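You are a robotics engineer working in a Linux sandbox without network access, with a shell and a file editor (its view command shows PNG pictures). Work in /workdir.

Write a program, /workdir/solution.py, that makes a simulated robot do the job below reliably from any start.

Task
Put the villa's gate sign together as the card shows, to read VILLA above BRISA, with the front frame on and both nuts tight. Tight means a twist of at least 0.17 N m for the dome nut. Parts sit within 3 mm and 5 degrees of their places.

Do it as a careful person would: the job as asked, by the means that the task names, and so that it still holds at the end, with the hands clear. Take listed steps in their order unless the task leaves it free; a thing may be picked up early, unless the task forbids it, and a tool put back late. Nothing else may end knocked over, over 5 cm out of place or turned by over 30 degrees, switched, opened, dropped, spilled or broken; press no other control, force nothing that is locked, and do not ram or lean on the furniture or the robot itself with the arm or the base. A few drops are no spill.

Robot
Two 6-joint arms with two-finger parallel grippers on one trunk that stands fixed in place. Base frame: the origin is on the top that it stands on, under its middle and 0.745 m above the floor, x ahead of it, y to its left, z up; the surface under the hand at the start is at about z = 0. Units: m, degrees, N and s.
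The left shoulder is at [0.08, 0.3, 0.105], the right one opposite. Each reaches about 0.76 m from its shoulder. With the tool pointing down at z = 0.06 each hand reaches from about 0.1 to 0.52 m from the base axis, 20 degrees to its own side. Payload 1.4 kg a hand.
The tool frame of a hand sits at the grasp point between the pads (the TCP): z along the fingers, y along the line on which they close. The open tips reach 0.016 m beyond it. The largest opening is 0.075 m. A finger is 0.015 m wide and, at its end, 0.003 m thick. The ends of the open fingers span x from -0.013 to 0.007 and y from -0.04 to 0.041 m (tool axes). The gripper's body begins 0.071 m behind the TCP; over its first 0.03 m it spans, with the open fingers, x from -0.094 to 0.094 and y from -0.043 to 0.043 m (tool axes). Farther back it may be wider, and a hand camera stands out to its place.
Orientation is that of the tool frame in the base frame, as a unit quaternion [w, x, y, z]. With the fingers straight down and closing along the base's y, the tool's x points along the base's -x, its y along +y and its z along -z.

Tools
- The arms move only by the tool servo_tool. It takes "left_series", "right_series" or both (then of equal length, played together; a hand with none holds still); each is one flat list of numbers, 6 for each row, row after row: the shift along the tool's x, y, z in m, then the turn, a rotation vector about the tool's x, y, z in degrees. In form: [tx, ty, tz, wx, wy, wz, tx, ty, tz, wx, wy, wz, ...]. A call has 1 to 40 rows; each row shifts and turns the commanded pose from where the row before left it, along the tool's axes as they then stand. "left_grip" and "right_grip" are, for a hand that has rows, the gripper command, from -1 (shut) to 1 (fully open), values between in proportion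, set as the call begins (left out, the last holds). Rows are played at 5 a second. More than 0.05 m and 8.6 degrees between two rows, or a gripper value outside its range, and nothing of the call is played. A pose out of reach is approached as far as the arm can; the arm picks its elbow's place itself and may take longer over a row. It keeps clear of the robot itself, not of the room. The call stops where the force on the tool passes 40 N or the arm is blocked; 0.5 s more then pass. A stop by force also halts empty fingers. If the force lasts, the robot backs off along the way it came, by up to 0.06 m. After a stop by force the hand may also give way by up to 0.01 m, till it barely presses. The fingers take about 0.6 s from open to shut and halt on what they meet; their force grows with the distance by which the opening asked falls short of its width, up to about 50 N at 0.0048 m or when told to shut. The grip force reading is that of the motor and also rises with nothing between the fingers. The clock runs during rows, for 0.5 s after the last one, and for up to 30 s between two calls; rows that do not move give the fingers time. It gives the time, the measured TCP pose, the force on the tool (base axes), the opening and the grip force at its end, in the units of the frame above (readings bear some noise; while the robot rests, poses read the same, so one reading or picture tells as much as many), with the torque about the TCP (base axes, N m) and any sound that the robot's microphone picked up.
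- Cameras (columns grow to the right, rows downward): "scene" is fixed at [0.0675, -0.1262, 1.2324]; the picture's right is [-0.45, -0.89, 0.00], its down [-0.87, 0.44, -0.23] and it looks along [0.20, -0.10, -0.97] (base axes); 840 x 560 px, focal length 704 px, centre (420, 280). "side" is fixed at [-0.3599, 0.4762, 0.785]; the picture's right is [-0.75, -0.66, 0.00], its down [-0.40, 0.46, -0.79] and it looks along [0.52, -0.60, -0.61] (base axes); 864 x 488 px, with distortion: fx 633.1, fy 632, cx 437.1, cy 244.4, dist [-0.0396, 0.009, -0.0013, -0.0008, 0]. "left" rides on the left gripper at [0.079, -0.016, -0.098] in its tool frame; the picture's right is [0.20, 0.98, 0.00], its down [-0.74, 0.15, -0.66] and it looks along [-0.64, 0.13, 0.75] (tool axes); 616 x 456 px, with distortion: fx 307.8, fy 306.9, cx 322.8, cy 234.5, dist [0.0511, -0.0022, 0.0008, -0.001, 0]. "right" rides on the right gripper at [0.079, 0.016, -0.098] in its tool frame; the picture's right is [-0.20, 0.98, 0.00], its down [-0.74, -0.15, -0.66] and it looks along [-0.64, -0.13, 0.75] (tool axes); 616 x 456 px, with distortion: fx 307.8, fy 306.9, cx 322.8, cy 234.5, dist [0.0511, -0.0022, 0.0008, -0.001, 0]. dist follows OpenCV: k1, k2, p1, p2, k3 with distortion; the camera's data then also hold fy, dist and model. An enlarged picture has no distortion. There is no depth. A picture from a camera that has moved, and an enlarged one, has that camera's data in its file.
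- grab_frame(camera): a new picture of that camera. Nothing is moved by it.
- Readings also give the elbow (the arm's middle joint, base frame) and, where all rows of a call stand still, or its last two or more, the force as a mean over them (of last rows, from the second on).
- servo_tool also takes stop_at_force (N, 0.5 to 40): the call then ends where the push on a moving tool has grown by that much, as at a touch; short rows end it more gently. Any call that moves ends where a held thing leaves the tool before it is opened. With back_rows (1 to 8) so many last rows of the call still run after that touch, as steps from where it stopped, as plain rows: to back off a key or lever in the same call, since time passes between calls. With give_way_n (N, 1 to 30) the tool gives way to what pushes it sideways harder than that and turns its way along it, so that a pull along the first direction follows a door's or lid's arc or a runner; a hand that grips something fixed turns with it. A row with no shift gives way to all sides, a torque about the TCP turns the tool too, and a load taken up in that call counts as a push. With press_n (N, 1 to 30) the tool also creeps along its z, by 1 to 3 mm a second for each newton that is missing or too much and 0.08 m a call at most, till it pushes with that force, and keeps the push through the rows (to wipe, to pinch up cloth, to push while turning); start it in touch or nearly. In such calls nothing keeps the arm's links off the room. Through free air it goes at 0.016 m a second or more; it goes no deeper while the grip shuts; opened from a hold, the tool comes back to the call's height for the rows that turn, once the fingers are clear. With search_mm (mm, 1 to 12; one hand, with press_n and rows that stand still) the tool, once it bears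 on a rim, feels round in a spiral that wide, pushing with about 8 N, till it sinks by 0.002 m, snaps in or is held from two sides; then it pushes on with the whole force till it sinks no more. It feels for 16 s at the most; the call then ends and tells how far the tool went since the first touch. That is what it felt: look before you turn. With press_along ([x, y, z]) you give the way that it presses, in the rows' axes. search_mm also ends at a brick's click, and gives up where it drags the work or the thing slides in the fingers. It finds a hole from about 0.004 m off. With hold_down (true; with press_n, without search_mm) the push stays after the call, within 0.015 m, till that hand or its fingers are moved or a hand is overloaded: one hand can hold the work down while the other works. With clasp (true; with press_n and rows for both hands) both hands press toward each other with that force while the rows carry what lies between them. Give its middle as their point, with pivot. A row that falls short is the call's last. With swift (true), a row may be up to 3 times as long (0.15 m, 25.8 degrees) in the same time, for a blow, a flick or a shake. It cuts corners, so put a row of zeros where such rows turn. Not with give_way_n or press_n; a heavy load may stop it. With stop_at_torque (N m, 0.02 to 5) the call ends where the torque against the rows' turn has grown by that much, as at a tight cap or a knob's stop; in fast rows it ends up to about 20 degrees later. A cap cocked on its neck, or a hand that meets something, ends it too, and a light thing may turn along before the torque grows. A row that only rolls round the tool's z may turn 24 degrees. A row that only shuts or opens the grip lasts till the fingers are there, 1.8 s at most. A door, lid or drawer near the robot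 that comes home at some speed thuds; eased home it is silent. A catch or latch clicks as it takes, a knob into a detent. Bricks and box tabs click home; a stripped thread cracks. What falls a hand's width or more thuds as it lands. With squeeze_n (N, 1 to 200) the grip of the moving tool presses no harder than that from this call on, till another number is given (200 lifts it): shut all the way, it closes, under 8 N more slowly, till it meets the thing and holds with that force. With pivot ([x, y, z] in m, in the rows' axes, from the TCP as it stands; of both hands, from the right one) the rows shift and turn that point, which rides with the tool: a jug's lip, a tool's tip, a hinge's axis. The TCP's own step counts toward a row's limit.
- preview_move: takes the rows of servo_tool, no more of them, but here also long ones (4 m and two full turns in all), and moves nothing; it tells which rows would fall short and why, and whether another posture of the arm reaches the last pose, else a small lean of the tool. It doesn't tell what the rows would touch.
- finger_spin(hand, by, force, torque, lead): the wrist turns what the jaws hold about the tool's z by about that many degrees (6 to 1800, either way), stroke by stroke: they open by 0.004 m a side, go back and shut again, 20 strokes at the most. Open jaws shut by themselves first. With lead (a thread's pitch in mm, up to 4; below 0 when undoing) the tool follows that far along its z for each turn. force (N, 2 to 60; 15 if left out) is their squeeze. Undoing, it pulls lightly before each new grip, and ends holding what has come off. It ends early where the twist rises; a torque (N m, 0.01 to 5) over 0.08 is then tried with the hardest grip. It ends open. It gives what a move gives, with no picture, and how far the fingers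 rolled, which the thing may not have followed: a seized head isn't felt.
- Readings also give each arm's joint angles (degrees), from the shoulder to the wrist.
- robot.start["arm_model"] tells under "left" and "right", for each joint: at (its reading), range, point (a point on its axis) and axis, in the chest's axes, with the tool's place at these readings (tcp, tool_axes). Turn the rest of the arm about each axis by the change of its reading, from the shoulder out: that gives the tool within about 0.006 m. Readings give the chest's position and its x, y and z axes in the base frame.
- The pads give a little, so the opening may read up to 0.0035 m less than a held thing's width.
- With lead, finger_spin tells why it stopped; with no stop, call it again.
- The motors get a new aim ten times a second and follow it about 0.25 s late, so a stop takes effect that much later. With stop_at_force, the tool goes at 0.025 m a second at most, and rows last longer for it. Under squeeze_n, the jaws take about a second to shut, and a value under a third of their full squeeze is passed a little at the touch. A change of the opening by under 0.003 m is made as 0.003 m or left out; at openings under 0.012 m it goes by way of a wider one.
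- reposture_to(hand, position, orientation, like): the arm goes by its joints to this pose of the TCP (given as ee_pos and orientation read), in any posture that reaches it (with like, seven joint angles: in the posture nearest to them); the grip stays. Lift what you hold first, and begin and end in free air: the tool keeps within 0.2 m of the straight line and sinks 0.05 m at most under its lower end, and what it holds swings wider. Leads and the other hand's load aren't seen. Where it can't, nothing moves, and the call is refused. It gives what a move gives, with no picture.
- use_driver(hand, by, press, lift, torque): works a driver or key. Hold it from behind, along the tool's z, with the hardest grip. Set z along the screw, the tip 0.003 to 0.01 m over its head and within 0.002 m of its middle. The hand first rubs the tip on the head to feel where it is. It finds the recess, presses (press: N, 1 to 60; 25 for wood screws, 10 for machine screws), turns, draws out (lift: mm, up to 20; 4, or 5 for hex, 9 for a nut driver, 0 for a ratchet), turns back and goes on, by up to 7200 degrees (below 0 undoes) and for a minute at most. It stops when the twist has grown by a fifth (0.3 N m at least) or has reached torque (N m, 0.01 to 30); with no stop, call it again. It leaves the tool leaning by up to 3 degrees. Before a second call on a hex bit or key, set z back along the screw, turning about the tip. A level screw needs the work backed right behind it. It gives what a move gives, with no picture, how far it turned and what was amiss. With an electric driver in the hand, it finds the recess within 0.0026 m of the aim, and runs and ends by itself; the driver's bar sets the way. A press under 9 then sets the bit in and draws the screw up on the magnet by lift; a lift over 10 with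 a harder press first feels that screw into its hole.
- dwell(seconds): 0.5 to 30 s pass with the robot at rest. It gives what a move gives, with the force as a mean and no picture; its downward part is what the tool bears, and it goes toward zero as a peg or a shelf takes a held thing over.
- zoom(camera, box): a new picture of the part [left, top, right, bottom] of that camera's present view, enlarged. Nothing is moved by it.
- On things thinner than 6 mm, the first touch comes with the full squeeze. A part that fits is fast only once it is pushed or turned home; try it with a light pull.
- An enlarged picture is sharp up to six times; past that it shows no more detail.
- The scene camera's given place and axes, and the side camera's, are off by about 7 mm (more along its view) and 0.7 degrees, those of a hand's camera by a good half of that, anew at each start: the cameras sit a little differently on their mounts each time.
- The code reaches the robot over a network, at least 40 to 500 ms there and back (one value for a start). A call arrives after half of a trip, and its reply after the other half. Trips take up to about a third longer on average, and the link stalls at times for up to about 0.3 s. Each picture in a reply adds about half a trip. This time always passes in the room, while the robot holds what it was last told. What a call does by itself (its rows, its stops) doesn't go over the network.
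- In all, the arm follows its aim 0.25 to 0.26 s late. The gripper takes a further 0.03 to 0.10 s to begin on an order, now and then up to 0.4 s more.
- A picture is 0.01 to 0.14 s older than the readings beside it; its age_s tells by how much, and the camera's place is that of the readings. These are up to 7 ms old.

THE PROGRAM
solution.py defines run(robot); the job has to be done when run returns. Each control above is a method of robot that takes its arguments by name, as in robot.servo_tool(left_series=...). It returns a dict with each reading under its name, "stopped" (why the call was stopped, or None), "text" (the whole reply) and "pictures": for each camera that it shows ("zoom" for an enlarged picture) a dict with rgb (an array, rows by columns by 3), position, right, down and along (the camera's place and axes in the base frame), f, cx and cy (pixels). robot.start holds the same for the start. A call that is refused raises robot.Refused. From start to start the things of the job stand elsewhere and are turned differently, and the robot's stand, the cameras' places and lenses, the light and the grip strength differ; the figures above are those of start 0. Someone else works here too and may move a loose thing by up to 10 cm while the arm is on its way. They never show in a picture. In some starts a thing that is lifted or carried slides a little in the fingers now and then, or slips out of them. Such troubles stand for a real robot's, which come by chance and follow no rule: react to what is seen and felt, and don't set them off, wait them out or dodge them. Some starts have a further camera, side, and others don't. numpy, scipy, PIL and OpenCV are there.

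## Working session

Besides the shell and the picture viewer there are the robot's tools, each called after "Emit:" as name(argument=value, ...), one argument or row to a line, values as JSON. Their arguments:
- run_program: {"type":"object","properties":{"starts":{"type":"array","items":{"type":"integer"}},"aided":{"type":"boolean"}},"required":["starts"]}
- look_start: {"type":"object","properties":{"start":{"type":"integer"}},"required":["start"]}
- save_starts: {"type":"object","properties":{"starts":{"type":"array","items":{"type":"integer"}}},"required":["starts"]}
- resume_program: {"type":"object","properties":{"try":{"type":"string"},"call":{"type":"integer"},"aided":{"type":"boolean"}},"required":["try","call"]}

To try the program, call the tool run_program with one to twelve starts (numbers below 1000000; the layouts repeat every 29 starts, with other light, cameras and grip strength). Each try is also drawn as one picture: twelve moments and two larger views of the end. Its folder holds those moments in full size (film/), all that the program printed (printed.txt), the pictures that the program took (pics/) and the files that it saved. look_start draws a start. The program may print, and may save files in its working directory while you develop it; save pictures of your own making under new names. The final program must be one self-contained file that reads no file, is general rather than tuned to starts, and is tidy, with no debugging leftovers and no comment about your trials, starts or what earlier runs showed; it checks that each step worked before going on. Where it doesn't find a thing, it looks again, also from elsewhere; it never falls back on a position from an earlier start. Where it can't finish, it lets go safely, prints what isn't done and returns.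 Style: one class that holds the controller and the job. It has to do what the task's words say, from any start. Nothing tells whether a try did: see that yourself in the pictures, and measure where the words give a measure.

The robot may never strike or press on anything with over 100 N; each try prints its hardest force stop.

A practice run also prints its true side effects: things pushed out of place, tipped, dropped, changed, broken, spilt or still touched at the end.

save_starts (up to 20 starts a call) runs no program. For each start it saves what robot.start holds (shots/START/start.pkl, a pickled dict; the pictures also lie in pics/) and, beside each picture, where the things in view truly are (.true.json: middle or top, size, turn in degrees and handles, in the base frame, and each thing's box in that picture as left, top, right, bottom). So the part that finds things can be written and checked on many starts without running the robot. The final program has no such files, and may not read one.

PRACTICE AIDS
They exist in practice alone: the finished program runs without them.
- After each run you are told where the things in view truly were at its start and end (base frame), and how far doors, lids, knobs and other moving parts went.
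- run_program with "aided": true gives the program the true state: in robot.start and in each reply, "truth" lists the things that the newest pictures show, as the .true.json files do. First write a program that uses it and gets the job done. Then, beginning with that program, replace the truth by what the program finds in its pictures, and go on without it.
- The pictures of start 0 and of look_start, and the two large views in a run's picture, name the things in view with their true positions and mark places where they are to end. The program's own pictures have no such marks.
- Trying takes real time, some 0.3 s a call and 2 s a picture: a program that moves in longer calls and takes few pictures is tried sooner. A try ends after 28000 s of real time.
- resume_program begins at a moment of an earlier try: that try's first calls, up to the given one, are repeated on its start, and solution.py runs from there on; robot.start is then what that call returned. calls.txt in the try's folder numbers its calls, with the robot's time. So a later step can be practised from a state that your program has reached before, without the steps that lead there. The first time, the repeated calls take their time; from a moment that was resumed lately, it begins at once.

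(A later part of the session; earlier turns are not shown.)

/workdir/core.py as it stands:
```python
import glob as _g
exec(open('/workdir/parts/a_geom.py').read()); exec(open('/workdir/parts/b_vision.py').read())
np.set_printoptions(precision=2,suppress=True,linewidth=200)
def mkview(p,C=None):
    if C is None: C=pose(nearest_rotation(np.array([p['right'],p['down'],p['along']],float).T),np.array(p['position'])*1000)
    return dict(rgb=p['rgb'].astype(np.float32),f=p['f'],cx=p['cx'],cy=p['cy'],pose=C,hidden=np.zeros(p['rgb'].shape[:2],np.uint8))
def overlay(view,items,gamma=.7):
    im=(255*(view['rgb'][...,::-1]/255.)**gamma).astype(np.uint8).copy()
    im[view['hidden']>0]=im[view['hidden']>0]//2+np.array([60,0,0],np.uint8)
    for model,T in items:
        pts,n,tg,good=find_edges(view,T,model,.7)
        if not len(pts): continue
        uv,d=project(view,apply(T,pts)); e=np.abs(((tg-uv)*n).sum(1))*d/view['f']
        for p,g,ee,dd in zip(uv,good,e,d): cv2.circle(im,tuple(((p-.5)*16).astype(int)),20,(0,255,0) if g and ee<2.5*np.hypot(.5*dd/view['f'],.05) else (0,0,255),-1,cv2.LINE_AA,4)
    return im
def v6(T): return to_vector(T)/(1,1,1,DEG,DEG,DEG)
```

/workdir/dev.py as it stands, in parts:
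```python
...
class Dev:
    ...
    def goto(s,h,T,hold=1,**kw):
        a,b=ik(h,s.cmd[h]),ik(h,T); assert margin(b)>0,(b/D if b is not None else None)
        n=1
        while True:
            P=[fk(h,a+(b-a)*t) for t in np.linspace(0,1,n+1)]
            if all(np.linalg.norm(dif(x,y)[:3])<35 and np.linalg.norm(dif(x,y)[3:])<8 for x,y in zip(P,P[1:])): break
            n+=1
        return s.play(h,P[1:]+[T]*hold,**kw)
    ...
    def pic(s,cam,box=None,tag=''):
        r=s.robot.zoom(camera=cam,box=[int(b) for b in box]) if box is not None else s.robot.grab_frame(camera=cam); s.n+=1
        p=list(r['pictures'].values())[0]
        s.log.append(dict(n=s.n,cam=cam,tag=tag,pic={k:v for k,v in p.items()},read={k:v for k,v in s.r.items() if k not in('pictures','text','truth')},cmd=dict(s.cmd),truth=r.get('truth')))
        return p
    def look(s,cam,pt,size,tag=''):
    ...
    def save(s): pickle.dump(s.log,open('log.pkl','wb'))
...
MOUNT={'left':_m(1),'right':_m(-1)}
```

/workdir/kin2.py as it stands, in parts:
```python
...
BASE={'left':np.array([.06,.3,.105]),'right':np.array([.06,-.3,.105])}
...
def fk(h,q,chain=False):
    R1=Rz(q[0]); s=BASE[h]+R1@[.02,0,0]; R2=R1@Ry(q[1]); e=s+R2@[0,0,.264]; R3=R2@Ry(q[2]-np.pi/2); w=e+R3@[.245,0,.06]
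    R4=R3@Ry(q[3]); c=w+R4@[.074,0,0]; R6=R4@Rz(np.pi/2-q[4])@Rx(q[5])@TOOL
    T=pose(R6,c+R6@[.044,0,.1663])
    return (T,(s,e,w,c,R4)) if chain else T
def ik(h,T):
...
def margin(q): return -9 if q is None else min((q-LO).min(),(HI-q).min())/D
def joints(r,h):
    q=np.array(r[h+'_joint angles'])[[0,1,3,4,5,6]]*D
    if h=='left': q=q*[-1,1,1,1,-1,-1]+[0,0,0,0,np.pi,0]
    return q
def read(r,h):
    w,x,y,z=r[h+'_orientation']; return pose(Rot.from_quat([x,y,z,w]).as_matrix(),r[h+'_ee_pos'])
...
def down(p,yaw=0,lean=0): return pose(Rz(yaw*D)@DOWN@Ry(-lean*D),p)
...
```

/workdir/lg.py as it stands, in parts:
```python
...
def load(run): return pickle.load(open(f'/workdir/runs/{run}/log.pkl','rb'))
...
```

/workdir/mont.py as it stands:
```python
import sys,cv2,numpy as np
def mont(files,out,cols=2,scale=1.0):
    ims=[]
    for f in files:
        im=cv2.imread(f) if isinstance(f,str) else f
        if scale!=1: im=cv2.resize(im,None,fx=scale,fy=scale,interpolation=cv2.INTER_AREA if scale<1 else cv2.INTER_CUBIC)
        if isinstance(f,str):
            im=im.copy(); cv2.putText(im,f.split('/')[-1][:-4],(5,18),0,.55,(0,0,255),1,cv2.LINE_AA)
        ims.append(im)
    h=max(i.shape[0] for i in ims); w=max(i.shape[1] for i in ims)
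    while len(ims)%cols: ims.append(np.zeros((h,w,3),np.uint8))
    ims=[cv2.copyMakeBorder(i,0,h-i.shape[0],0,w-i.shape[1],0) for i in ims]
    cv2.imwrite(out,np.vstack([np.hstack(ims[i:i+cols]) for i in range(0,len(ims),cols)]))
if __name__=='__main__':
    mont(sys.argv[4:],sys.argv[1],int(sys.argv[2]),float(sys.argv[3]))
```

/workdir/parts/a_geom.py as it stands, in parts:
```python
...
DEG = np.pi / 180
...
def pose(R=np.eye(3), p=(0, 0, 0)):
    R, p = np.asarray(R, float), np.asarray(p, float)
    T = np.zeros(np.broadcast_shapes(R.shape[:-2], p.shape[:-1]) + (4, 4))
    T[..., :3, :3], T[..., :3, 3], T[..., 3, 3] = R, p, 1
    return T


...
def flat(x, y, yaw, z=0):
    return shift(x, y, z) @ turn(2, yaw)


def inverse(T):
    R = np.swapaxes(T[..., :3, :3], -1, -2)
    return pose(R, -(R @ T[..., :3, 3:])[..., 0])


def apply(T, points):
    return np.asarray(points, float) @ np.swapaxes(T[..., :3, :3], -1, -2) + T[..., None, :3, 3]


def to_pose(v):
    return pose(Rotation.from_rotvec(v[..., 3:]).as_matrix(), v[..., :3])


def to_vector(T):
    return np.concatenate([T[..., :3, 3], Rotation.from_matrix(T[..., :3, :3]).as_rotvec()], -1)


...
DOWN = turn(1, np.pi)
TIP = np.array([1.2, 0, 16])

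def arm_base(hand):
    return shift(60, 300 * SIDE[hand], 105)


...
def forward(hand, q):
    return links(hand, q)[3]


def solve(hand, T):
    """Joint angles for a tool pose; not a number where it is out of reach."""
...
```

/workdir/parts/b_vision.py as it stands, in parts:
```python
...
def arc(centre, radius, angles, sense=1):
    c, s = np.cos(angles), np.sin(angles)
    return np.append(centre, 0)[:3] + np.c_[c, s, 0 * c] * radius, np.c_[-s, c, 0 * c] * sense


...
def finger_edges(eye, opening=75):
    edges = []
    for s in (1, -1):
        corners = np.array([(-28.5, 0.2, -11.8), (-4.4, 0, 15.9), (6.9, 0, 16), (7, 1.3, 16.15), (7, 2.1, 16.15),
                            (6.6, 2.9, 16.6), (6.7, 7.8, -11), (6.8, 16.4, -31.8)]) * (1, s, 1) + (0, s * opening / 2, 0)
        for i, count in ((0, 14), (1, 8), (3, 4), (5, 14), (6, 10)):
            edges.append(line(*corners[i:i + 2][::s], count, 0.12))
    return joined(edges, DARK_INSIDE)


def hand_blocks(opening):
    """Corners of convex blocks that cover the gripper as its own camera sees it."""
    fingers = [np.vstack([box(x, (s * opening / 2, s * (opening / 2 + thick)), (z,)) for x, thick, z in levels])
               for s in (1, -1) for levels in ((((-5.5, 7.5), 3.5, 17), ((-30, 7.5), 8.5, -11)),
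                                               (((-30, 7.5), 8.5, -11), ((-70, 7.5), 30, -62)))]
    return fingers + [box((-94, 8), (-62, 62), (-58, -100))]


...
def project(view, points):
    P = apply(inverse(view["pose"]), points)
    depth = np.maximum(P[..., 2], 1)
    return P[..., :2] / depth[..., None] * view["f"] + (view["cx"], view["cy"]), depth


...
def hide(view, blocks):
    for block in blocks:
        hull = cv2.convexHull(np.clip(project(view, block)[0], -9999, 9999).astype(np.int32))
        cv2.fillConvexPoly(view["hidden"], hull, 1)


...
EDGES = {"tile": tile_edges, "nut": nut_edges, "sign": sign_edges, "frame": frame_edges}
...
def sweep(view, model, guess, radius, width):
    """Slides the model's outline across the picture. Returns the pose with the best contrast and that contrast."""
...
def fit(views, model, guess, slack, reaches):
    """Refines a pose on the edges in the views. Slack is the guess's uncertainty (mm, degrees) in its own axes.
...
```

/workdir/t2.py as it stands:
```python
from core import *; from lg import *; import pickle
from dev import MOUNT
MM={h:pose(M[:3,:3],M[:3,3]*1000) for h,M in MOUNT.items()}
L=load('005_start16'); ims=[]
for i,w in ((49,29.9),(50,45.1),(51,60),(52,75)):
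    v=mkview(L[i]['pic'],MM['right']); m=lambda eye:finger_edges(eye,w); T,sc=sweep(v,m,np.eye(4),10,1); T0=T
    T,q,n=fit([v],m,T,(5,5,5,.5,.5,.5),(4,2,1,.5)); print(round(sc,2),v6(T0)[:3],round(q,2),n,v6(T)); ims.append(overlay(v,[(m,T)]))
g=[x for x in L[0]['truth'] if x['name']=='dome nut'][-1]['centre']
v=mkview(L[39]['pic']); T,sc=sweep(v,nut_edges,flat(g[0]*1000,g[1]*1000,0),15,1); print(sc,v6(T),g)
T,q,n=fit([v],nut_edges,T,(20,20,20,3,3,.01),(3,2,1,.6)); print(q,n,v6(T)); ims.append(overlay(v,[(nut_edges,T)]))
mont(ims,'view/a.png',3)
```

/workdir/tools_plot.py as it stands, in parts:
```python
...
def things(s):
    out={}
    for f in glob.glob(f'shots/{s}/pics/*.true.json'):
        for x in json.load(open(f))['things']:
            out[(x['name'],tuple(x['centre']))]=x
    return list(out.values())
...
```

View /workdir/view/a.png

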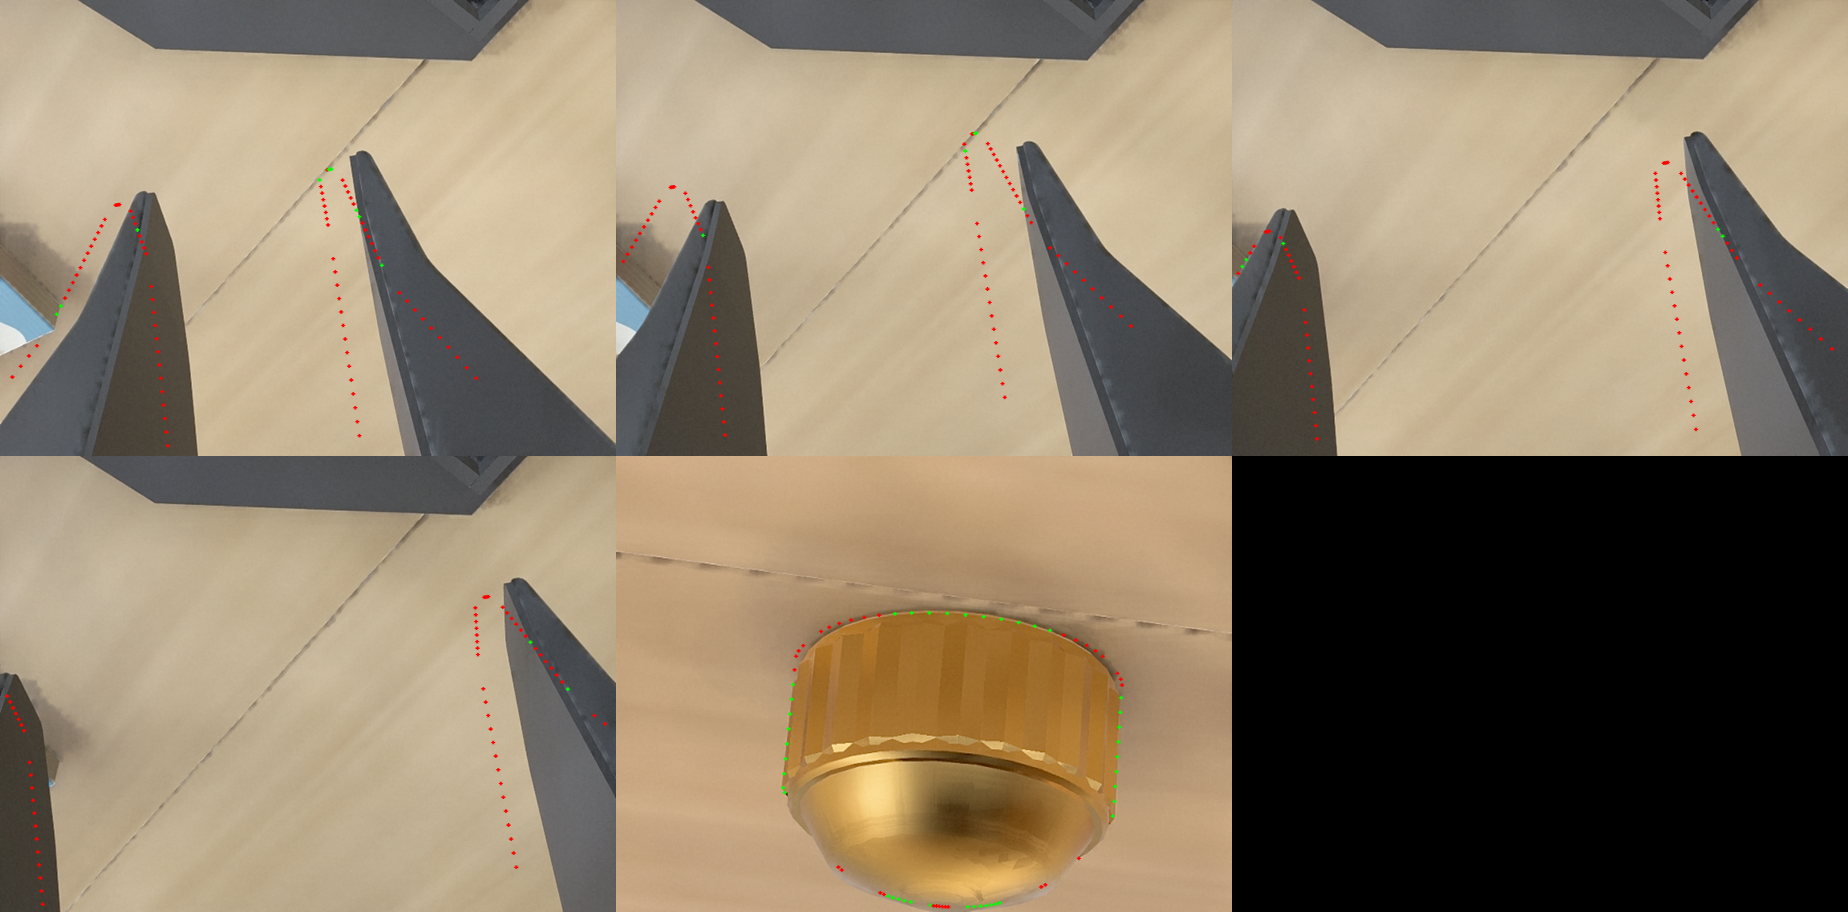

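```bash
cd /workdir && sed -i 's/corners\[i:i + 2\]\[::s\]/corners[i:i + 2][::-s]/' parts/b_vision.py && cat >> t2.py <<'E'
from scipy.optimize import least_squares
# nut profile from points on the picture
v=mkview(L[39]['pic']); print(v['pose'])
im=cv2.resize(bgr(L[39]),None,fx=2,fy=2,interpolation=cv2.INTER_CUBIC)
T=flat(0,0,0); T[:3,3]=fit([v],nut_edges,sweep(v,nut_edges,flat(399,301,0),15,1)[0],(20,20,20,.01,.01,.01),(3,2,1,.6))[0][:3,3]; print(v6(T))
for r,z in ((12.4,0.9),(12.4,10.8),(11.6,0),(11,12.5)):
    uv=project(v,apply(T,arc((0,0,z),r,np.linspace(0,6.28,100))[0]))[0]
    for p in uv: cv2.circle(im,tuple((p*2).astype(int)),1,(255,0,0),-1)
cv2.imwrite('view/b.png',im[250:,250:1100])
E
python3 t2.py
```

```text
0.97 [0. 0. 0.] 0.89 87 [ 2.1   0.05 -3.34  0.15 -0.08 -0.43]
0.93 [0. 0. 0.] 0.92 84 [ 1.83 -0.   -2.93  0.11 -0.06 -0.51]
0.86 [0. 0. 0.] 0.91 71 [ 1.9   0.07 -3.11  0.24  0.07 -0.48]
0.84 [0. 0. 0.] 0.92 58 [ 1.86  0.11 -3.05  0.32  0.05 -0.44]
0.6023234326671401 [401.04 303.39   6.58   0.     0.     0.  ] [0.399, 0.301, 0.009]
0.5138888888888888 37 [386.15 301.55  12.47  -2.63   5.58   0.  ]
[[ -0.18   0.32   0.93 221.8 ]
 [  0.98   0.15   0.13 283.7 ]
 [ -0.1    0.94  -0.34  85.8 ]
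 [  0.     0.     0.     1.  ]]
[392.93 302.84  10.35   0.     0.     0.  ]
```

View /workdir/view/b.png

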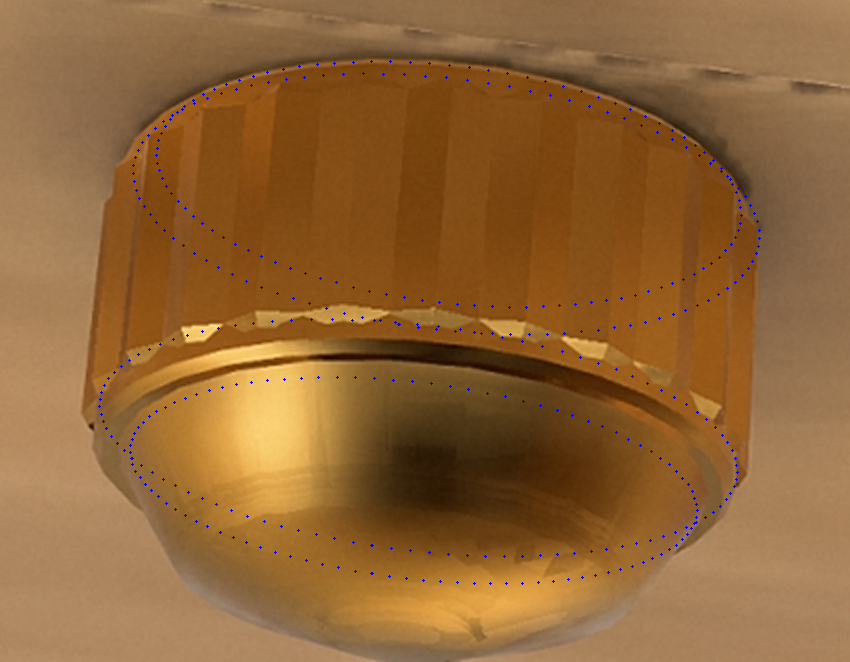

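```bash
cd /workdir && cat > t3.py <<'E'
from core import *; import pickle
from mont import mont
import kin2
ims=[]; R={'left':[],'right':[]}; MS={'left':[],'right':[]}
for s in range(29):
    d=pickle.load(open(f'shots/{s}/start.pkl','rb'))
    for h in R:
        p=dict(d['pictures'][h]); T=kin2.read(d,h); T[:3,3]*=1000
        K=np.array([[p['f'],0,p['cx']-.5],[0,p.get('fy',p['f']),p['cy']-.5],[0,0,1]]); K2=K.copy(); K2[1,1]=p['f']
        if 'dist' in p: p['rgb']=cv2.undistort(p['rgb'],K,np.array(p['dist']),None,K2)
        v=mkview(p); M=inverse(T)@v['pose']; v['pose']=M; MS[h].append(np.r_[v6(M),p['f'],p['cx'],p['cy']])
        T,sc=sweep(v,finger_edges,np.eye(4),10,1.2); T,q,n=fit([v],finger_edges,T,(5,5,5,.5,.5,.5),(4,2,1,.5)); R[h].append(np.r_[v6(T),sc,q])
for h in R:
    a=np.array(R[h]); print(h,np.median(a,0),a.std(0),a.min(0)[6:]); m=np.array(MS[h]); print(m.mean(0),m.std(0))
print(np.array(R['left'])[:10]); print(p.keys(), d.keys())
E
python3 t3.py
```

```text
left [-2.02  0.24 -1.47 -0.06 -0.26 -0.05  0.83  0.96] [2.81 2.22 3.09 0.28 0.25 0.26 0.2  0.18] [0.28 0.48]
[ 78.17 -16.37 -97.54 -34.39 -27.94  74.71 307.8  322.8  234.5 ] [0.59 0.58 0.14 0.08 0.07 0.07 0.   0.   0.  ]
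right [-1.13 -0.46  0.68 -0.06 -0.23  0.12  0.59  0.73] [3.05 2.7  3.06 0.31 0.3  0.19 0.13 0.12] [0.33 0.48]
[ 78.46  15.97 -97.22 -29.47 -36.27  96.83 307.8  322.8  234.5 ] [0.6  0.53 0.39 0.07 0.07 0.07 0.   0.   0.  ]
[[ 0.71 -4.27 -3.92  0.29  0.1   0.    0.42  0.54]
 [-2.25 -2.25 -5.8  -0.21 -0.75 -0.03  0.94  0.97]
 [-7.   -2.16  3.09  0.39 -0.23 -0.09  0.54  0.61]
 [ 1.42  1.17 -0.86  0.43  0.24  0.07  0.28  0.54]
 [-0.1   2.75 -2.81 -0.3  -0.15  0.04  0.92  0.99]
 [ 0.42  1.45 -4.59  0.45  0.2   0.34  0.82  0.97]
 [-2.02  0.24 -1.24 -0.06  0.15 -0.08  0.39  0.58]
 [-2.13 -0.19  4.71 -0.17 -0.26 -0.03  0.88  0.98]
 [-2.1  -2.88 -2.05 -0.4  -0.69  0.08  0.95  0.98]
 [ 2.94  3.13 -1.85 -0.27 -0.28 -0.21  0.49  0.67]]
dict_keys(['position', 'right', 'down', 'along', 'f', 'cx', 'cy', 'fy', 'dist', 'model', 'age_s', 'rgb']) dict_keys(['stopped', 'text', 'clock', 'left_ee_pos', 'left_orientation', 'left_force', 'left_wrist_torque', 'left_grip_width', 'left_finger_force', 'left_joint angles', 'left_elbow', 'right_ee_pos', 'right_orientation', 'right_force', 'right_wrist_torque', 'right_grip_width', 'right_finger_force', 'right_joint angles', 'right_elbow', 'chest position', 'chest axes', 'pictures', 'arm_model'])
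```

```bash
cd /workdir && python3 - <<'E'
s=open('parts/b_vision.py').read()
s=s.replace("""[(-28.5, 0.2, -11.8), (-4.4, 0, 15.9), (6.9, 0, 16), (7, 1.3, 16.15), (7, 2.1, 16.15),
                            (6.6, 2.9, 16.6), (6.7, 7.8, -11), (6.8, 16.4, -31.8)]""","""[(-29.7, 0.2, -11.8), (-5.6, 0, 15.9), (5.7, 0, 16), (5.8, 1.3, 16.15), (5.8, 2.1, 16.15),
                            (5.4, 2.9, 16.6), (5.5, 7.8, -11), (5.6, 16.4, -31.8)]""")
s=s.replace("(((-5.5, 7.5), 3.5, 17), ((-30, 7.5), 8.5, -11))","(((-6.7, 6.3), 3.5, 17), ((-31, 6.3), 8.5, -11))").replace("(((-30, 7.5), 8.5, -11), ((-70, 7.5), 30, -62))","(((-31, 6.3), 8.5, -11), ((-70, 6.3), 30, -62))")
open('parts/b_vision.py','w').write(s)
s=open('parts/a_geom.py').read().replace("TIP = np.array([1.2, 0, 16])","TIP = 16"); open('parts/a_geom.py','w').write(s)
from tools_plot import things
for s in (16,5,8):
    print(s,[(x['name'][:6],[int(c*1000) for c in x['centre'][:2]]) for x in things(s)])
E
cat > solution.py <<'E'
import sys; sys.path.insert(0,'/workdir')
from dev import *
def run(robot):
    s=Dev(robot); rng=np.random.default_rng(1); tr=robot.start['truth']
    park={h:fk(h,np.array([100*g,0,90,85,90,0])*D) for h,g in (('left',1),('right',-1))}
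    for h in park: s.goto(h,park[h]); s.pic(h,[160,90,490,335],'fingers')
    s.pic('scene',[0,0,840,560],'scene'); tr=s.log[-1]['truth'] or tr
    big=[x['centre'] for x in tr if 'pot' in x['name']]
    for h in park:
        todo=[x for x in tr if x['name'] in('letter tile','sign back','dome nut','front frame') and x['centre'][0]<.42 and all(np.hypot(*(np.array(b)-x['centre'])[:2])>.2 for b in big) and np.hypot(*x['centre'][:2])>.22]
        todo=[x for x in todo if .17<np.hypot(*(np.array(x['centre'])-BASE[h])[:2])<.5]
        todo.sort(key=lambda x:-abs(np.arctan2(*(np.array(x['centre'])-BASE[h])[1::-1])-(1.7 if h=='left' else -1.7)),reverse=True)
        for x in todo:
            k=0
            for _ in range(60):
                T=down(np.r_[x['centre'][:2],rng.uniform(.06,.1)],rng.uniform(-180,180),rng.uniform(-15,15))
                q=ik(h,T)
                if margin(q)<8 or q[2]<30*D: continue
                up=s.cmd[h].copy(); up[2,3]=.13
                if margin(ik(h,up))>0: s.goto(h,up,hold=0)
                up=T.copy(); up[2,3]=.13
                if margin(ik(h,up))>0: s.goto(h,up,hold=0)
                s.goto(h,T); s.look(h,x['centre'],{'letter tile':.13,'dome nut':.08}.get(x['name'],.4),x['name']); s.log[-1]['thing']=x
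                k+=1
                if k>=(12 if x['name']=='sign back' else 3): break
        up=s.cmd[h].copy(); up[2,3]=.13; s.goto(h,up)
        q=ik(h,s.cmd[h]); s.goto(h,fk(h,np.r_[q[0],0,90*D,85*D,90*D,0])); s.goto(h,park[h])
    s.save()
E
```

```text
16 [('letter', [290, -178]), ('letter', [385, 497]), ('letter', [351, -258]), ('letter', [313, 600]), ('letter', [214, 49]), ('letter', [50, 433]), ('letter', [331, -60]), ('letter', [169, -78]), ('letter', [499, 199]), ('letter', [122, 541]), ('front ', [527, -156]), ('dome n', [414, 422]), ('dome n', [399, 301]), ('clay f', [405, -370]), ('sign b', [334, 150]), ('frame ', [527, -156])]
5 [('letter', [279, -270]), ('letter', [336, 254]), ('letter', [191, -119]), ('letter', [171, -22]), ('letter', [533, -54]), ('letter', [192, 443]), ('letter', [49, -130]), ('letter', [220, -362]), ('letter', [527, 399]), ('letter', [531, 150]), ('front ', [462, -269]), ('dome n', [469, 118]), ('dome n', [436, 300]), ('frame ', [462, -269]), ('clay f', [405, -470]), ('clay f', [435, 550])]
8 [('letter', [361, -155]), ('letter', [498, 94]), ('letter', [149, -33]), ('letter', [148, 88]), ('letter', [111, -129]), ('letter', [298, 229]), ('letter', [217, -233]), ('letter', [504, -38]), ('letter', [409, 214]), ('letter', [564, 185]), ('front ', [508, -237]), ('dome n', [482, 274]), ('dome n', [354, 375]), ('frame ', [508, -237]), ('clay f', [405, -470]), ('clay f', [435, 550])]
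```

Emit:
run_program(
  starts=[16],
  aided=true,
)

```text
start 16: the program crashed; ended at 80 s after 48 calls; force stops 0; side effects: none; picture: runs/006_start16/film.png
truly, at the start (base frame, m): letter tile middle [0.29, -0.178, 0.005], turned 57.0 degrees; letter tile middle [0.385, 0.497, 0.005], turned -63.0 degrees; letter tile middle [0.351, -0.258, 0.005], turned -6.0 degrees; letter tile middle [0.313, 0.6, 0.005], turned 170.0 degrees; letter tile middle [0.214, 0.049, 0.005], turned 7.0 degrees; letter tile middle [0.05, 0.433, 0.005], turned 36.0 degrees; letter tile middle [0.331, -0.06, 0.005], turned 156.0 degrees; letter tile middle [0.169, -0.078, 0.005], turned -154.0 degrees; letter tile middle [0.499, 0.199, 0.005], turned -179.0 degrees; letter tile middle [0.122, 0.541, 0.005], turned 148.0 degrees; front frame middle [0.527, -0.156, 0.017], turned -88.0 degrees; dome nut middle [0.414, 0.422, 0.009], turned -125.0 degrees; dome nut middle [0.399, 0.301, 0.009], turned 87.0 degrees; clay flower pot middle [0.405, -0.37, 0.038], turned -90.0 degrees; sign back middle [0.334, 0.15, 0.013], turned -90.0 degrees; frame rest middle [0.527, -0.156, 0.007], turned -88.0 degrees
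truly, at the end (base frame, m): letter tile middle [0.29, -0.178, 0.005], turned 57.0 degrees; letter tile middle [0.385, 0.497, 0.005], turned -63.0 degrees; letter tile middle [0.351, -0.258, 0.005], turned -6.0 degrees; letter tile middle [0.313, 0.6, 0.005], turned 170.0 degrees; letter tile middle [0.214, 0.049, 0.005], turned 7.0 degrees; letter tile middle [0.05, 0.433, 0.005], turned 36.0 degrees; letter tile middle [0.331, -0.06, 0.005], turned 156.0 degrees; letter tile middle [0.169, -0.078, 0.005], turned -154.0 degrees; letter tile middle [0.499, 0.199, 0.005], turned -179.0 degrees; letter tile middle [0.122, 0.541, 0.005], turned 148.0 degrees; front frame middle [0.527, -0.156, 0.017], turned -88.0 degrees; dome nut middle [0.414, 0.422, 0.009], turned -125.0 degrees; dome nut middle [0.399, 0.301, 0.009], turned 87.0 degrees; sign back middle [0.334, 0.15, 0.013], turned -90.0 degrees; frame rest middle [0.527, -0.156, 0.007], turned -88.0 degrees; clay flower pot middle [0.405, -0.37, 0.038], turned -90.0 degrees
Traceback (most recent call last):
  File "solution.py", line 26, in run
    up=s.cmd[h].copy(); up[2,3]=.13; s.goto(h,up)
                                     ~~~~~~^^^^^^
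  File "/workdir/dev.py", line 19, in goto
    a,b=ik(h,s.cmd[h]),ik(h,T); assert margin(b)>0,(b/D if b is not None else None)
                                       ^^^^^^^^^^^
AssertionError: [-46.12  43.22  44.47  92.05  93.58 -94.07]
```

```bash
cd /workdir && python3 - <<'E'
s=open('solution.py').read()
s=s.replace("        up=s.cmd[h].copy(); up[2,3]=.13; s.goto(h,up)\n","        s.save(); q=ik(h,s.cmd[h]); q[1]-=.2; s.goto(h,fk(h,q))\n")
open('solution.py','w').write(s)
E
```

```text
(no output)
```

Emit:
run_program(
  starts=[16,8],
  aided=true,
)

```text
start 16: the program ran to its end; ended at 154 s after 88 calls; force stops 0; side effects: none; picture: runs/007_start16/film.png
truly, at the start (base frame, m): letter tile middle [0.29, -0.178, 0.005], turned 57.0 degrees; letter tile middle [0.385, 0.497, 0.005], turned -63.0 degrees; letter tile middle [0.351, -0.258, 0.005], turned -6.0 degrees; letter tile middle [0.313, 0.6, 0.005], turned 170.0 degrees; letter tile middle [0.214, 0.049, 0.005], turned 7.0 degrees; letter tile middle [0.05, 0.433, 0.005], turned 36.0 degrees; letter tile middle [0.331, -0.06, 0.005], turned 156.0 degrees; letter tile middle [0.169, -0.078, 0.005], turned -154.0 degrees; letter tile middle [0.499, 0.199, 0.005], turned -179.0 degrees; letter tile middle [0.122, 0.541, 0.005], turned 148.0 degrees; front frame middle [0.527, -0.156, 0.017], turned -88.0 degrees; dome nut middle [0.414, 0.422, 0.009], turned -125.0 degrees; dome nut middle [0.399, 0.301, 0.009], turned 87.0 degrees; clay flower pot middle [0.405, -0.37, 0.038], turned -90.0 degrees; sign back middle [0.334, 0.15, 0.013], turned -90.0 degrees; frame rest middle [0.527, -0.156, 0.007], turned -88.0 degrees
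truly, at the end (base frame, m): letter tile middle [0.29, -0.178, 0.005], turned 57.0 degrees; letter tile middle [0.385, 0.497, 0.005], turned -63.0 degrees; letter tile middle [0.351, -0.258, 0.005], turned -6.0 degrees; letter tile middle [0.313, 0.6, 0.005], turned 170.0 degrees; letter tile middle [0.214, 0.049, 0.005], turned 7.0 degrees; letter tile middle [0.05, 0.433, 0.005], turned 36.0 degrees; letter tile middle [0.331, -0.06, 0.005], turned 156.0 degrees; letter tile middle [0.169, -0.078, 0.005], turned -154.0 degrees; letter tile middle [0.499, 0.199, 0.005], turned -179.0 degrees; letter tile middle [0.122, 0.541, 0.005], turned 148.0 degrees; front frame middle [0.527, -0.156, 0.017], turned -88.0 degrees; dome nut middle [0.414, 0.422, 0.009], turned -125.0 degrees; dome nut middle [0.399, 0.301, 0.009], turned 87.0 degrees; clay flower pot middle [0.405, -0.37, 0.038], turned -90.0 degrees

start 8: the program ran to its end; ended at 93 s after 59 calls; force stops 0; side effects: none; picture: runs/007_start8/film.png
truly, at the start (base frame, m): letter tile middle [0.361, -0.155, 0.005], turned 81.0 degrees; letter tile middle [0.498, 0.094, 0.005], turned 144.0 degrees; letter tile middle [0.149, -0.033, 0.005], turned 49.0 degrees; letter tile middle [0.148, 0.088, 0.005], turned -31.0 degrees; letter tile middle [0.111, -0.129, 0.005], turned 78.0 degrees; letter tile middle [0.298, 0.229, 0.005], turned 150.0 degrees; letter tile middle [0.217, -0.233, 0.005], turned -38.0 degrees; letter tile middle [0.504, -0.038, 0.005], turned -112.0 degrees; letter tile middle [0.409, 0.214, 0.005], turned -127.0 degrees; letter tile middle [0.564, 0.185, 0.005], turned -140.0 degrees; front frame middle [0.508, -0.237, 0.017], turned -77.0 degrees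; dome nut middle [0.482, 0.274, 0.009], turned -96.0 degrees; dome nut middle [0.354, 0.375, 0.009], turned -88.0 degrees; frame rest middle [0.508, -0.237, 0.007], turned -77.0 degrees; clay flower pot middle [0.405, -0.47, 0.038], turned -90.0 degrees; clay flower pot middle [0.435, 0.55, 0.043], turned -90.0 degrees
truly, at the end (base frame, m): letter tile middle [0.361, -0.155, 0.005], turned 81.0 degrees; letter tile middle [0.498, 0.094, 0.005], turned 144.0 degrees; letter tile middle [0.149, -0.033, 0.005], turned 49.0 degrees; letter tile middle [0.148, 0.088, 0.005], turned -31.0 degrees; letter tile middle [0.111, -0.129, 0.005], turned 78.0 degrees; letter tile middle [0.298, 0.229, 0.005], turned 150.0 degrees; letter tile middle [0.217, -0.233, 0.005], turned -38.0 degrees; letter tile middle [0.504, -0.038, 0.005], turned -112.0 degrees; letter tile middle [0.409, 0.214, 0.005], turned -127.0 degrees; letter tile middle [0.564, 0.185, 0.005], turned -140.0 degrees; front frame middle [0.508, -0.237, 0.017], turned -77.0 degrees; dome nut middle [0.482, 0.274, 0.009], turned -96.0 degrees; dome nut middle [0.354, 0.375, 0.009], turned -88.0 degrees; clay flower pot middle [0.405, -0.47, 0.038], turned -90.0 degrees; clay flower pot middle [0.435, 0.55, 0.043], turned -90.0 degrees
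```

```bash
cd /workdir && cat > e1.py <<'E'
from core import *; from lg import *; import kin2,sys,pickle
from dev import MOUNT
MM={h:pose(M[:3,:3],M[:3,3]*1000) for h,M in MOUNT.items()}
DATA={}
for run in ('007_start16','007_start8'):
    L=load(run); M={}; ims=[]
    for e in L[:2]:
        h=e['cam']; v=mkview(e['pic'],MM[h]); T,sc=sweep(v,finger_edges,np.eye(4),10,1.2); T,q,n=fit([v],finger_edges,T,(5,5,5,.3,.3,.3),(4,2,1,.5)); print(h,v6(T),sc,q); M[h]=inverse(T)@MM[h]; ims.append(overlay(v,[(finger_edges,T)]))
    ims.append(cv2.resize(bgr(L[2]),(616,456)))
    for e in L[3:]:
        h=e['cam']; x=e['thing']; q=kin2.joints(e['read'],h); R=kin2.read(e['read'],h); R[:3,3]*=1000
        kind={'letter tile':'tile','sign back':'sign','dome nut':'nut','front frame':'frame'}[x['name']]
        G=flat(x['centre'][0]*1000-14*(kind=='sign'),x['centre'][1]*1000,x['yaw']*DEG)
        v=mkview(e['pic'],R@M[h]); hide(v,[apply(R,b) for b in hand_blocks(75)])
        T,sc=sweep(v,EDGES[kind],G,30,2); T,sh,n=fit([v],EDGES[kind],T,(20,20,20,6,6,6 if kind!='nut' else .01),(6,4,2,1,.6))
        true=G@inverse(T)@R; dq=(solve(h,true)-solve(h,R))/DEG
        print(h[0],kind[0],f'{sc:.2f} {sh:.2f} {n:3d}',np.round(q/DEG).astype(int),np.round(true[:3,3]-R[:3,3],1),np.round(dq,1))
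        if sh>.7 and n>40 and kind!='nut': DATA.setdefault((run,h),[]).append(dict(q=solve(h,R),true=true,G=G,kind=kind))
        if kind=='nut' or len(ims)<6: ims.append(overlay(v,[(EDGES[kind],T)]))
    mont(ims,f'view/{run}.png',4,.7)
pickle.dump(DATA,open('kd.pkl','wb'))
E
python3 e1.py
```

```text
left [ 5.49  2.51 -6.08 -0.07  0.11  0.  ] 0.582779307041 0.96875
right [ 3.22  0.05 -3.22  0.17 -0.12 -0.41] 0.8985701500930443 0.9591836734693877
l t 0.88 0.93  88 [ 92   0 116  67 100 -70] [  7.2 -15.9  -3.3] [-2.  -0.3  1.3  1.7 -0.5  0.1]
l t 0.89 0.97  95 [ 67  -6 117  69  92  99] [  4.7 -12.5  -2.9] [-2.7 -0.3  1.   1.5 -0.6 -0.4]
l t 0.85 0.91  89 [ 78   5 113  60  90 -13] [  4.5 -15.6  -2.1] [-2.2 -0.7  1.6  1.3 -0.4  0.3]
l n 0.39 0.49  35 [ 28  26  84  71  96 -75] [-6.4  3.  14.6] [ 5.4  2.  -2.7  4.6 11.1  6.1]
l n 0.50 0.76  55 [ 16  23  88  70  97 101] [ 1.8 -9.8 -6.3] [-3.6  2.6 -1.8  1.5 -4.4 -3.8]
l n 0.47 0.68  49 [19 20 92 55 96 24] [ 6.7 -3.4 -5.7] [ -1.5   8.7 -11.1   9.9  -1.8  -1.2]
l n 0.41 0.75  54 [  7  16  92  72  89 -74] [-4.7  1.4 -6.1] [ 0.5  0.2  1.3 -0.3  0.3  0.5]
l n 0.47 0.79  57 [  1  13  96  61  82 -39] [ 1.7  2.2 -5.5] [-0.   4.9 -5.   4.8 -0.8  0.1]
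l n 0.48 0.86  62 [ 2 27 85 69 90 -9] [ 2.8  0.3 -3.1] [-0.2  4.9 -5.7  5.  -0.5 -0.2]
l t 0.85 0.90  88 [-54  43  54  75  95  32] [ 7.1  8.9 -3.3] [ 0.6  2.6 -3.7  3.8 -1.5  2.4]
l t 0.91 0.90  88 [-51  45  51  79  84 -54] [ 3.3  7.  -3.4] [-0.   3.5 -5.5  4.8 -2.2  1.6]
l t 0.87 0.91  89 [-46  41  63  76  93 -94] [ 2.3  7.3 -5. ] [ 0.   2.7 -3.8  3.8 -2.3  1.8]
r t 0.89 0.96  94 [ 15  13  97  70  91 -40] [-0.5 -0.6  1.1] [-0.3 -1.2  1.  -1.  -0.2  0.6]
r t 0.89 0.98  96 [ 10   6 104  63  85 -37] [-0.9  0.   1.3] [-0.1 -1.1  0.9 -0.8 -0.1  0.5]
r t 0.92 0.93  91 [10 23 90 75 91 -6] [1.5 1.5 0.1] [ 0.1 -0.6  0.5 -1.  -0.1  0.6]
r t 0.91 0.96  94 [ 14  -9 120  67  83 106] [ 0.  -0.8  1.8] [ 0.  -1.4  0.8 -0.7  0.3  0.6]
r t 0.90 0.93  91 [ 33   8 107  66  90 -26] [-0.8  1.4  1. ] [ 0.4 -0.5  0.3 -0.4  0.3  1. ]
r t 0.88 0.95  93 [ 33  -2 115  67  83 -89] [-0.  -0.6  1.2] [-0.1 -0.9  0.6 -0.6  0.   0.5]
r t 0.90 0.93  91 [34 28 81 73 87 53] [0.5 0.8 0.3] [ 0.2 -0.4  0.4 -0.5  0.3  0.8]
r t 0.89 0.96  94 [ 35  18  95  68  92 103] [-0.2  1.8  0.6] [ 0.6 -0.4  0.3 -0.3  0.6  1.3]
r t 0.92 0.94  92 [ 44  21  84  70  83 -54] [-1.  -0.3  0.4] [ 0.2 -0.8  1.  -0.9  0.4  0.9]
left [ 0.7  -2.5  -1.79 -0.26 -0.32  0.14] 0.8739888573897059 0.9263157894736842
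right [-5.73 -3.18  6.44  0.24 -0.08 -0.03] 0.7475138218523351 0.94
l t 0.90 0.93  91 [-20  27  77  77  88  48] [-2.   1.7  0.7] [-0.  -1.2  1.5 -1.1 -0.7 -1.6]
l t 0.89 0.90  88 [-16  28  77  74  90  17] [-1.2 -0.2  1.2] [-0.4 -1.2  1.5 -1.2 -1.1 -1.7]
l t 0.94 0.95  93 [ -8  18  97  64  89 -99] [1.  0.3 1.5] [-0.7 -1.   0.8 -0.7 -1.6 -2.1]
l t 0.93 1.00  98 [  -4  -10  126   62   95 -107] [0.9 1.5 1.3] [-0.8 -1.4  0.6 -0.6 -1.5 -1.9]
l t 0.90 0.94  92 [-28  -8 123  64  87 103] [-0.6  1.3  2.7] [-0.6 -1.2  0.7 -0.7 -1.  -2. ]
l t 0.89 0.96  94 [-22  -3 119  60  96  64] [-0.4  1.2  2.1] [-0.4 -0.8  0.4 -0.4 -1.1 -1.7]
r t 0.88 0.89  87 [ 23 -26 136  57  97  28] [-1.7  0.8 -0.5] [-0.1 -1.   0.7 -0.4 -0.8 -0.6]
r t 0.91 0.98  96 [ 33 -17 124  71  89 -47] [-0.5 -0.2 -1.1] [-0.6 -0.8  0.6 -0.5 -0.7 -0.5]
r t 0.89 0.88  86 [ 24 -24 130  62  87 -17] [-0.8  0.2 -0.7] [-0.2 -0.9  0.7 -0.4 -0.5 -0.6]
r t 0.92 0.94  92 [24 25 88 68 89 13] [-1.1 -0.   0.5] [-0.1 -0.9  1.  -0.8 -0.4 -0.7]
r t 0.90 0.93  91 [ 27  15 101  55  86 -24] [-0.9 -1.4  0. ] [-0.2 -0.7  0.9 -0.6 -0.3 -0.6]
r t 0.90 0.89  87 [25 16 94 62 93 20] [-2.6  0.1  0. ] [ 0.  -0.8  1.  -0.6 -0.6 -0.7]
```

View /workdir/view/007_start16.png

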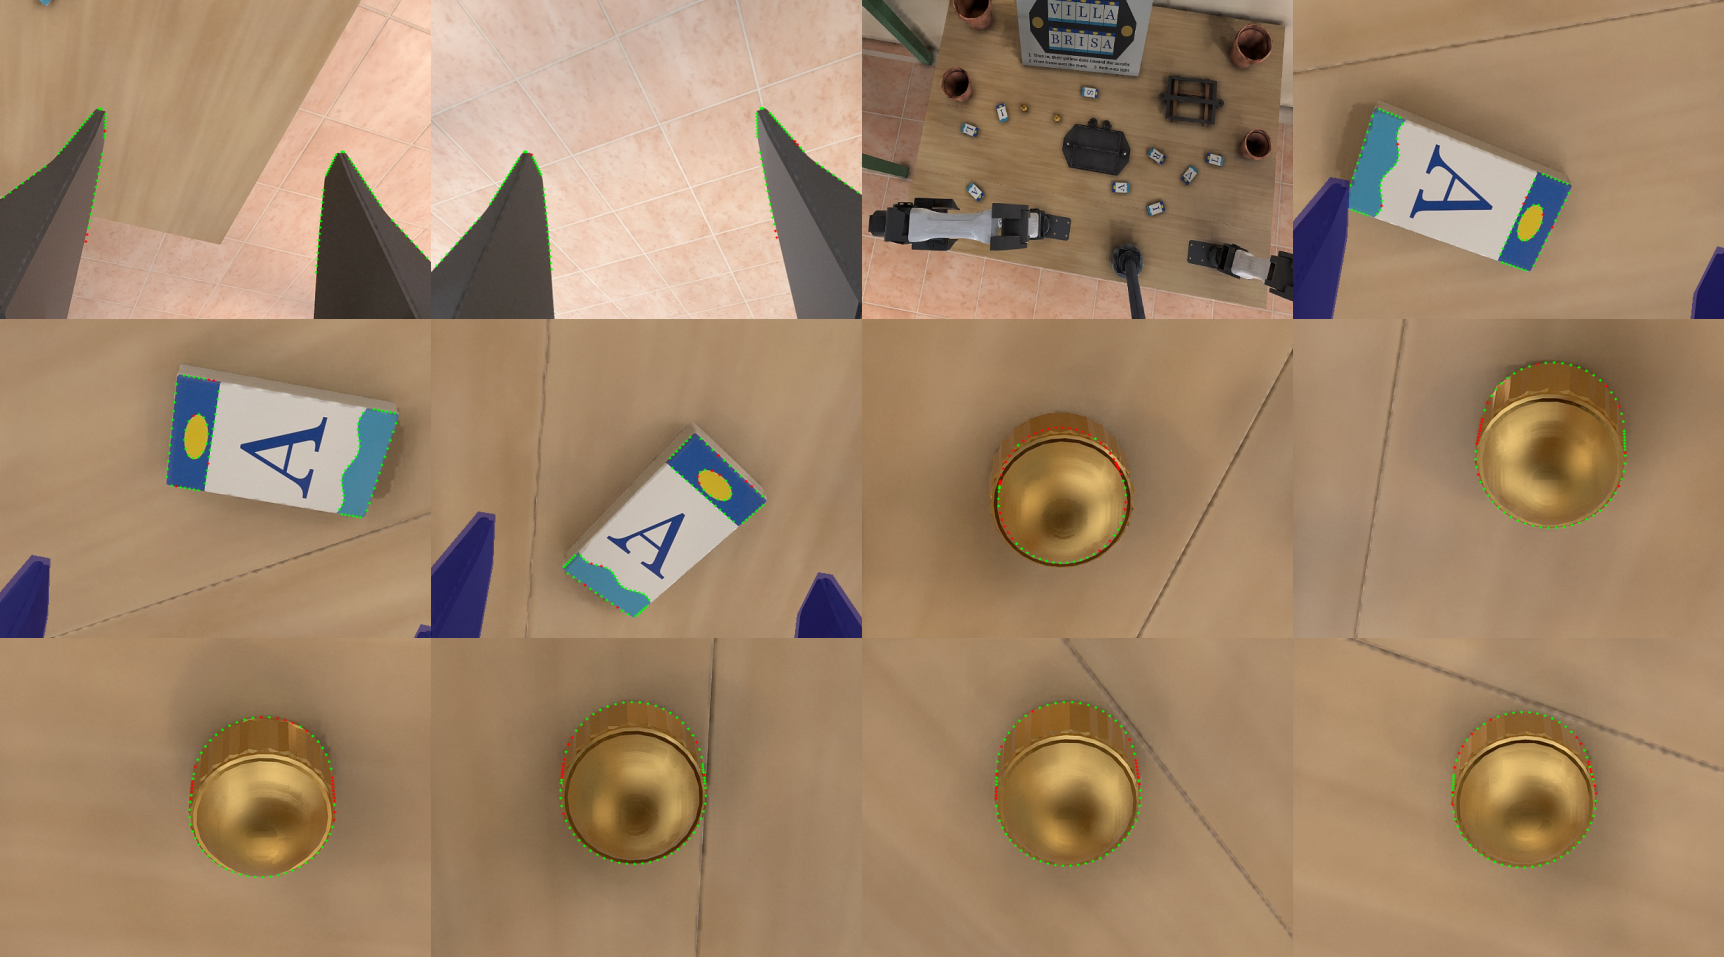

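```bash
cd /workdir && cat > e2.py <<'E'
from core import *; import pickle
D=pickle.load(open('kd.pkl','rb'))
for (run,h),l in D.items():
    q=np.array([x['q'] for x in l]); true=np.array([x['true'] for x in l]); G=np.array([x['G'] for x in l])
    def model(p,q):
        B=arm_base(h); return B@to_pose(p[6:12]*(1,1,1,DEG,DEG,DEG))@inverse(B)@forward(h,q+p[:6]*DEG)@to_pose(p[12:18]*(1,1,1,DEG,DEG,DEG))
    def res(p):
        E=model(p,q)@inverse(true); e=to_vector(inverse(G)@E@G)/(1,1,1,DEG,DEG,DEG); return e
    for name,sig in (('joints',[2]*6+[1e-3]*12),('+base',[2]*6+[5,5,5,1,1,1]+[1e-3]*6),('+tool',[2]*6+[1e-3]*6+[1,1,1,.5,.5,.5]),('all',[2]*6+[5,5,5,1,1,1]+[1,1,1,.5,.5,.5])):
        r=least_squares(lambda p:np.r_[(res(p)/(.7,.7,.5,.2,.2,.35)).ravel(),p/sig],np.zeros(18))
        print(run,h,name,'rms',np.sqrt((res(r.x)**2).mean(0)),np.round(r.x,1) if name in('joints','all') else '')
E
python3 e2.py; python3 - <<'E'
import pickle
d=pickle.load(open('/workdir/shots/16/start.pkl','rb')); print(d['chest position'],d['chest axes']); print(d['arm_model']['left'])
E
```

```text
007_start16 left joints rms [9.96 2.3  0.61 1.18 0.21 0.36] [ 0.2  0.1  0.9  1.3 -0.5  2.1  0.  -0.   0.   0.  -0.   0.  -0.  -0.  -0.  -0.  -0.   0. ]
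007_start16 left +base rms [0.66 0.76 0.23 0.3  0.12 0.31] 
007_start16 left +tool rms [9.31 2.56 0.66 1.01 0.65 0.32] 
007_start16 left all rms [0.58 0.71 0.25 0.21 0.19 0.3 ] [-0.2  0.2  0.7  2.1 -1.2  1.6 10.1 -3.  -2.3  0.2 -0.8 -0.1  0.2 -0.1 -0.8 -0.  -0.2  0.1]
007_start16 right joints rms [0.63 0.8  0.83 0.34 0.24 0.09] [ 0.1 -0.6  0.4 -0.6  0.2  0.8 -0.  -0.   0.  -0.  -0.   0.   0.   0.  -0.  -0.  -0.  -0. ]
007_start16 right +base rms [0.64 0.67 0.32 0.26 0.16 0.1 ] 
007_start16 right +tool rms [0.59 0.73 0.72 0.27 0.29 0.1 ] 
007_start16 right all rms [0.59 0.59 0.29 0.2  0.19 0.1 ] [ 0.1  0.8 -0.3 -0.3 -0.2  0.7 -2.  -1.8 -2.3  0.  -1.   0.   0.2  0.2 -1.1  0.  -0.1  0. ]
007_start8 left joints rms [0.27 1.16 1.2  0.27 0.36 0.13] [-0.4 -0.7  0.4 -0.5 -1.1 -1.7 -0.   0.   0.   0.   0.  -0.   0.  -0.  -0.   0.  -0.   0. ]
007_start8 left +base rms [0.54 0.78 0.38 0.15 0.26 0.13] 
007_start8 left +tool rms [0.23 1.19 1.15 0.18 0.34 0.14] 
007_start8 left all rms [0.19 0.5  0.38 0.14 0.23 0.13] [-0.1 -0.7 -0.7 -0.5 -0.8 -1.4 -5.6  0.6 -0.3  0.6  0.7 -0.   0.9  0.   0.1  0.1 -0.1 -0.1]
007_start8 right joints rms [0.78 0.78 0.51 0.24 0.11 0.25] [-0.2 -0.6  0.6 -0.5 -0.6 -0.6 -0.  -0.   0.  -0.  -0.  -0.   0.  -0.  -0.   0.  -0.   0. ]
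007_start8 right +base rms [0.72 0.77 0.21 0.16 0.15 0.25] 
007_start8 right +tool rms [0.45 0.59 0.24 0.18 0.15 0.25] 
007_start8 right all rms [0.38 0.56 0.14 0.15 0.14 0.25] [-0.2 -0.5  0.6 -1.  -1.1 -0.6 -1.1 -1.2  1.2 -0.5  0.1 -0.1  1.3 -0.2 -0.4  0.1  0.1 -0. ]
[0.0001, 0.0001, 0.1048] [[1.0, 0.0, 0.0], [0.0, 1.0, 0.0], [0.0, 0.0, 1.0]]
{'at': [0.38, 25.2, 0.0, 75.34, 80.04, 89.88, 0.39], 'range': [[-148.0, 173.0], [-88.0, 118.0], [0.0, 0.0], [2.0, 175.0], [-88.0, 88.0], [2.0, 178.0], [-118.0, 118.0]], 'point': [[0.06, 0.3, -0.0409], [0.08, 0.2998, 0.0], [0.08, 0.2998, 0.0], [0.1924, 0.2991, 0.2389], [0.4443, 0.2975, 0.2531], [0.483, 0.2972, 0.1787], [0.4431, 0.2974, 0.1438]], 'axis': [[0.0, 0.0, -1.0], [0.0066, 1.0, 0.0], [0.0, 0.0, 0.0], [0.0066, 1.0, 0.0], [0.0066, 1.0, 0.0], [0.9999, -0.0066, -0.0102], [0.0103, 0.002, 0.9999]], 'slides': [False, False, False, False, False, False, False], 'tcp': [0.3978, 0.2971, 0.0132], 'tool_axes': [[-0.9999, -0.0003, 0.0103], [-0.0003, 1.0, -0.002], [-0.0103, -0.002, -0.9999]]}
```

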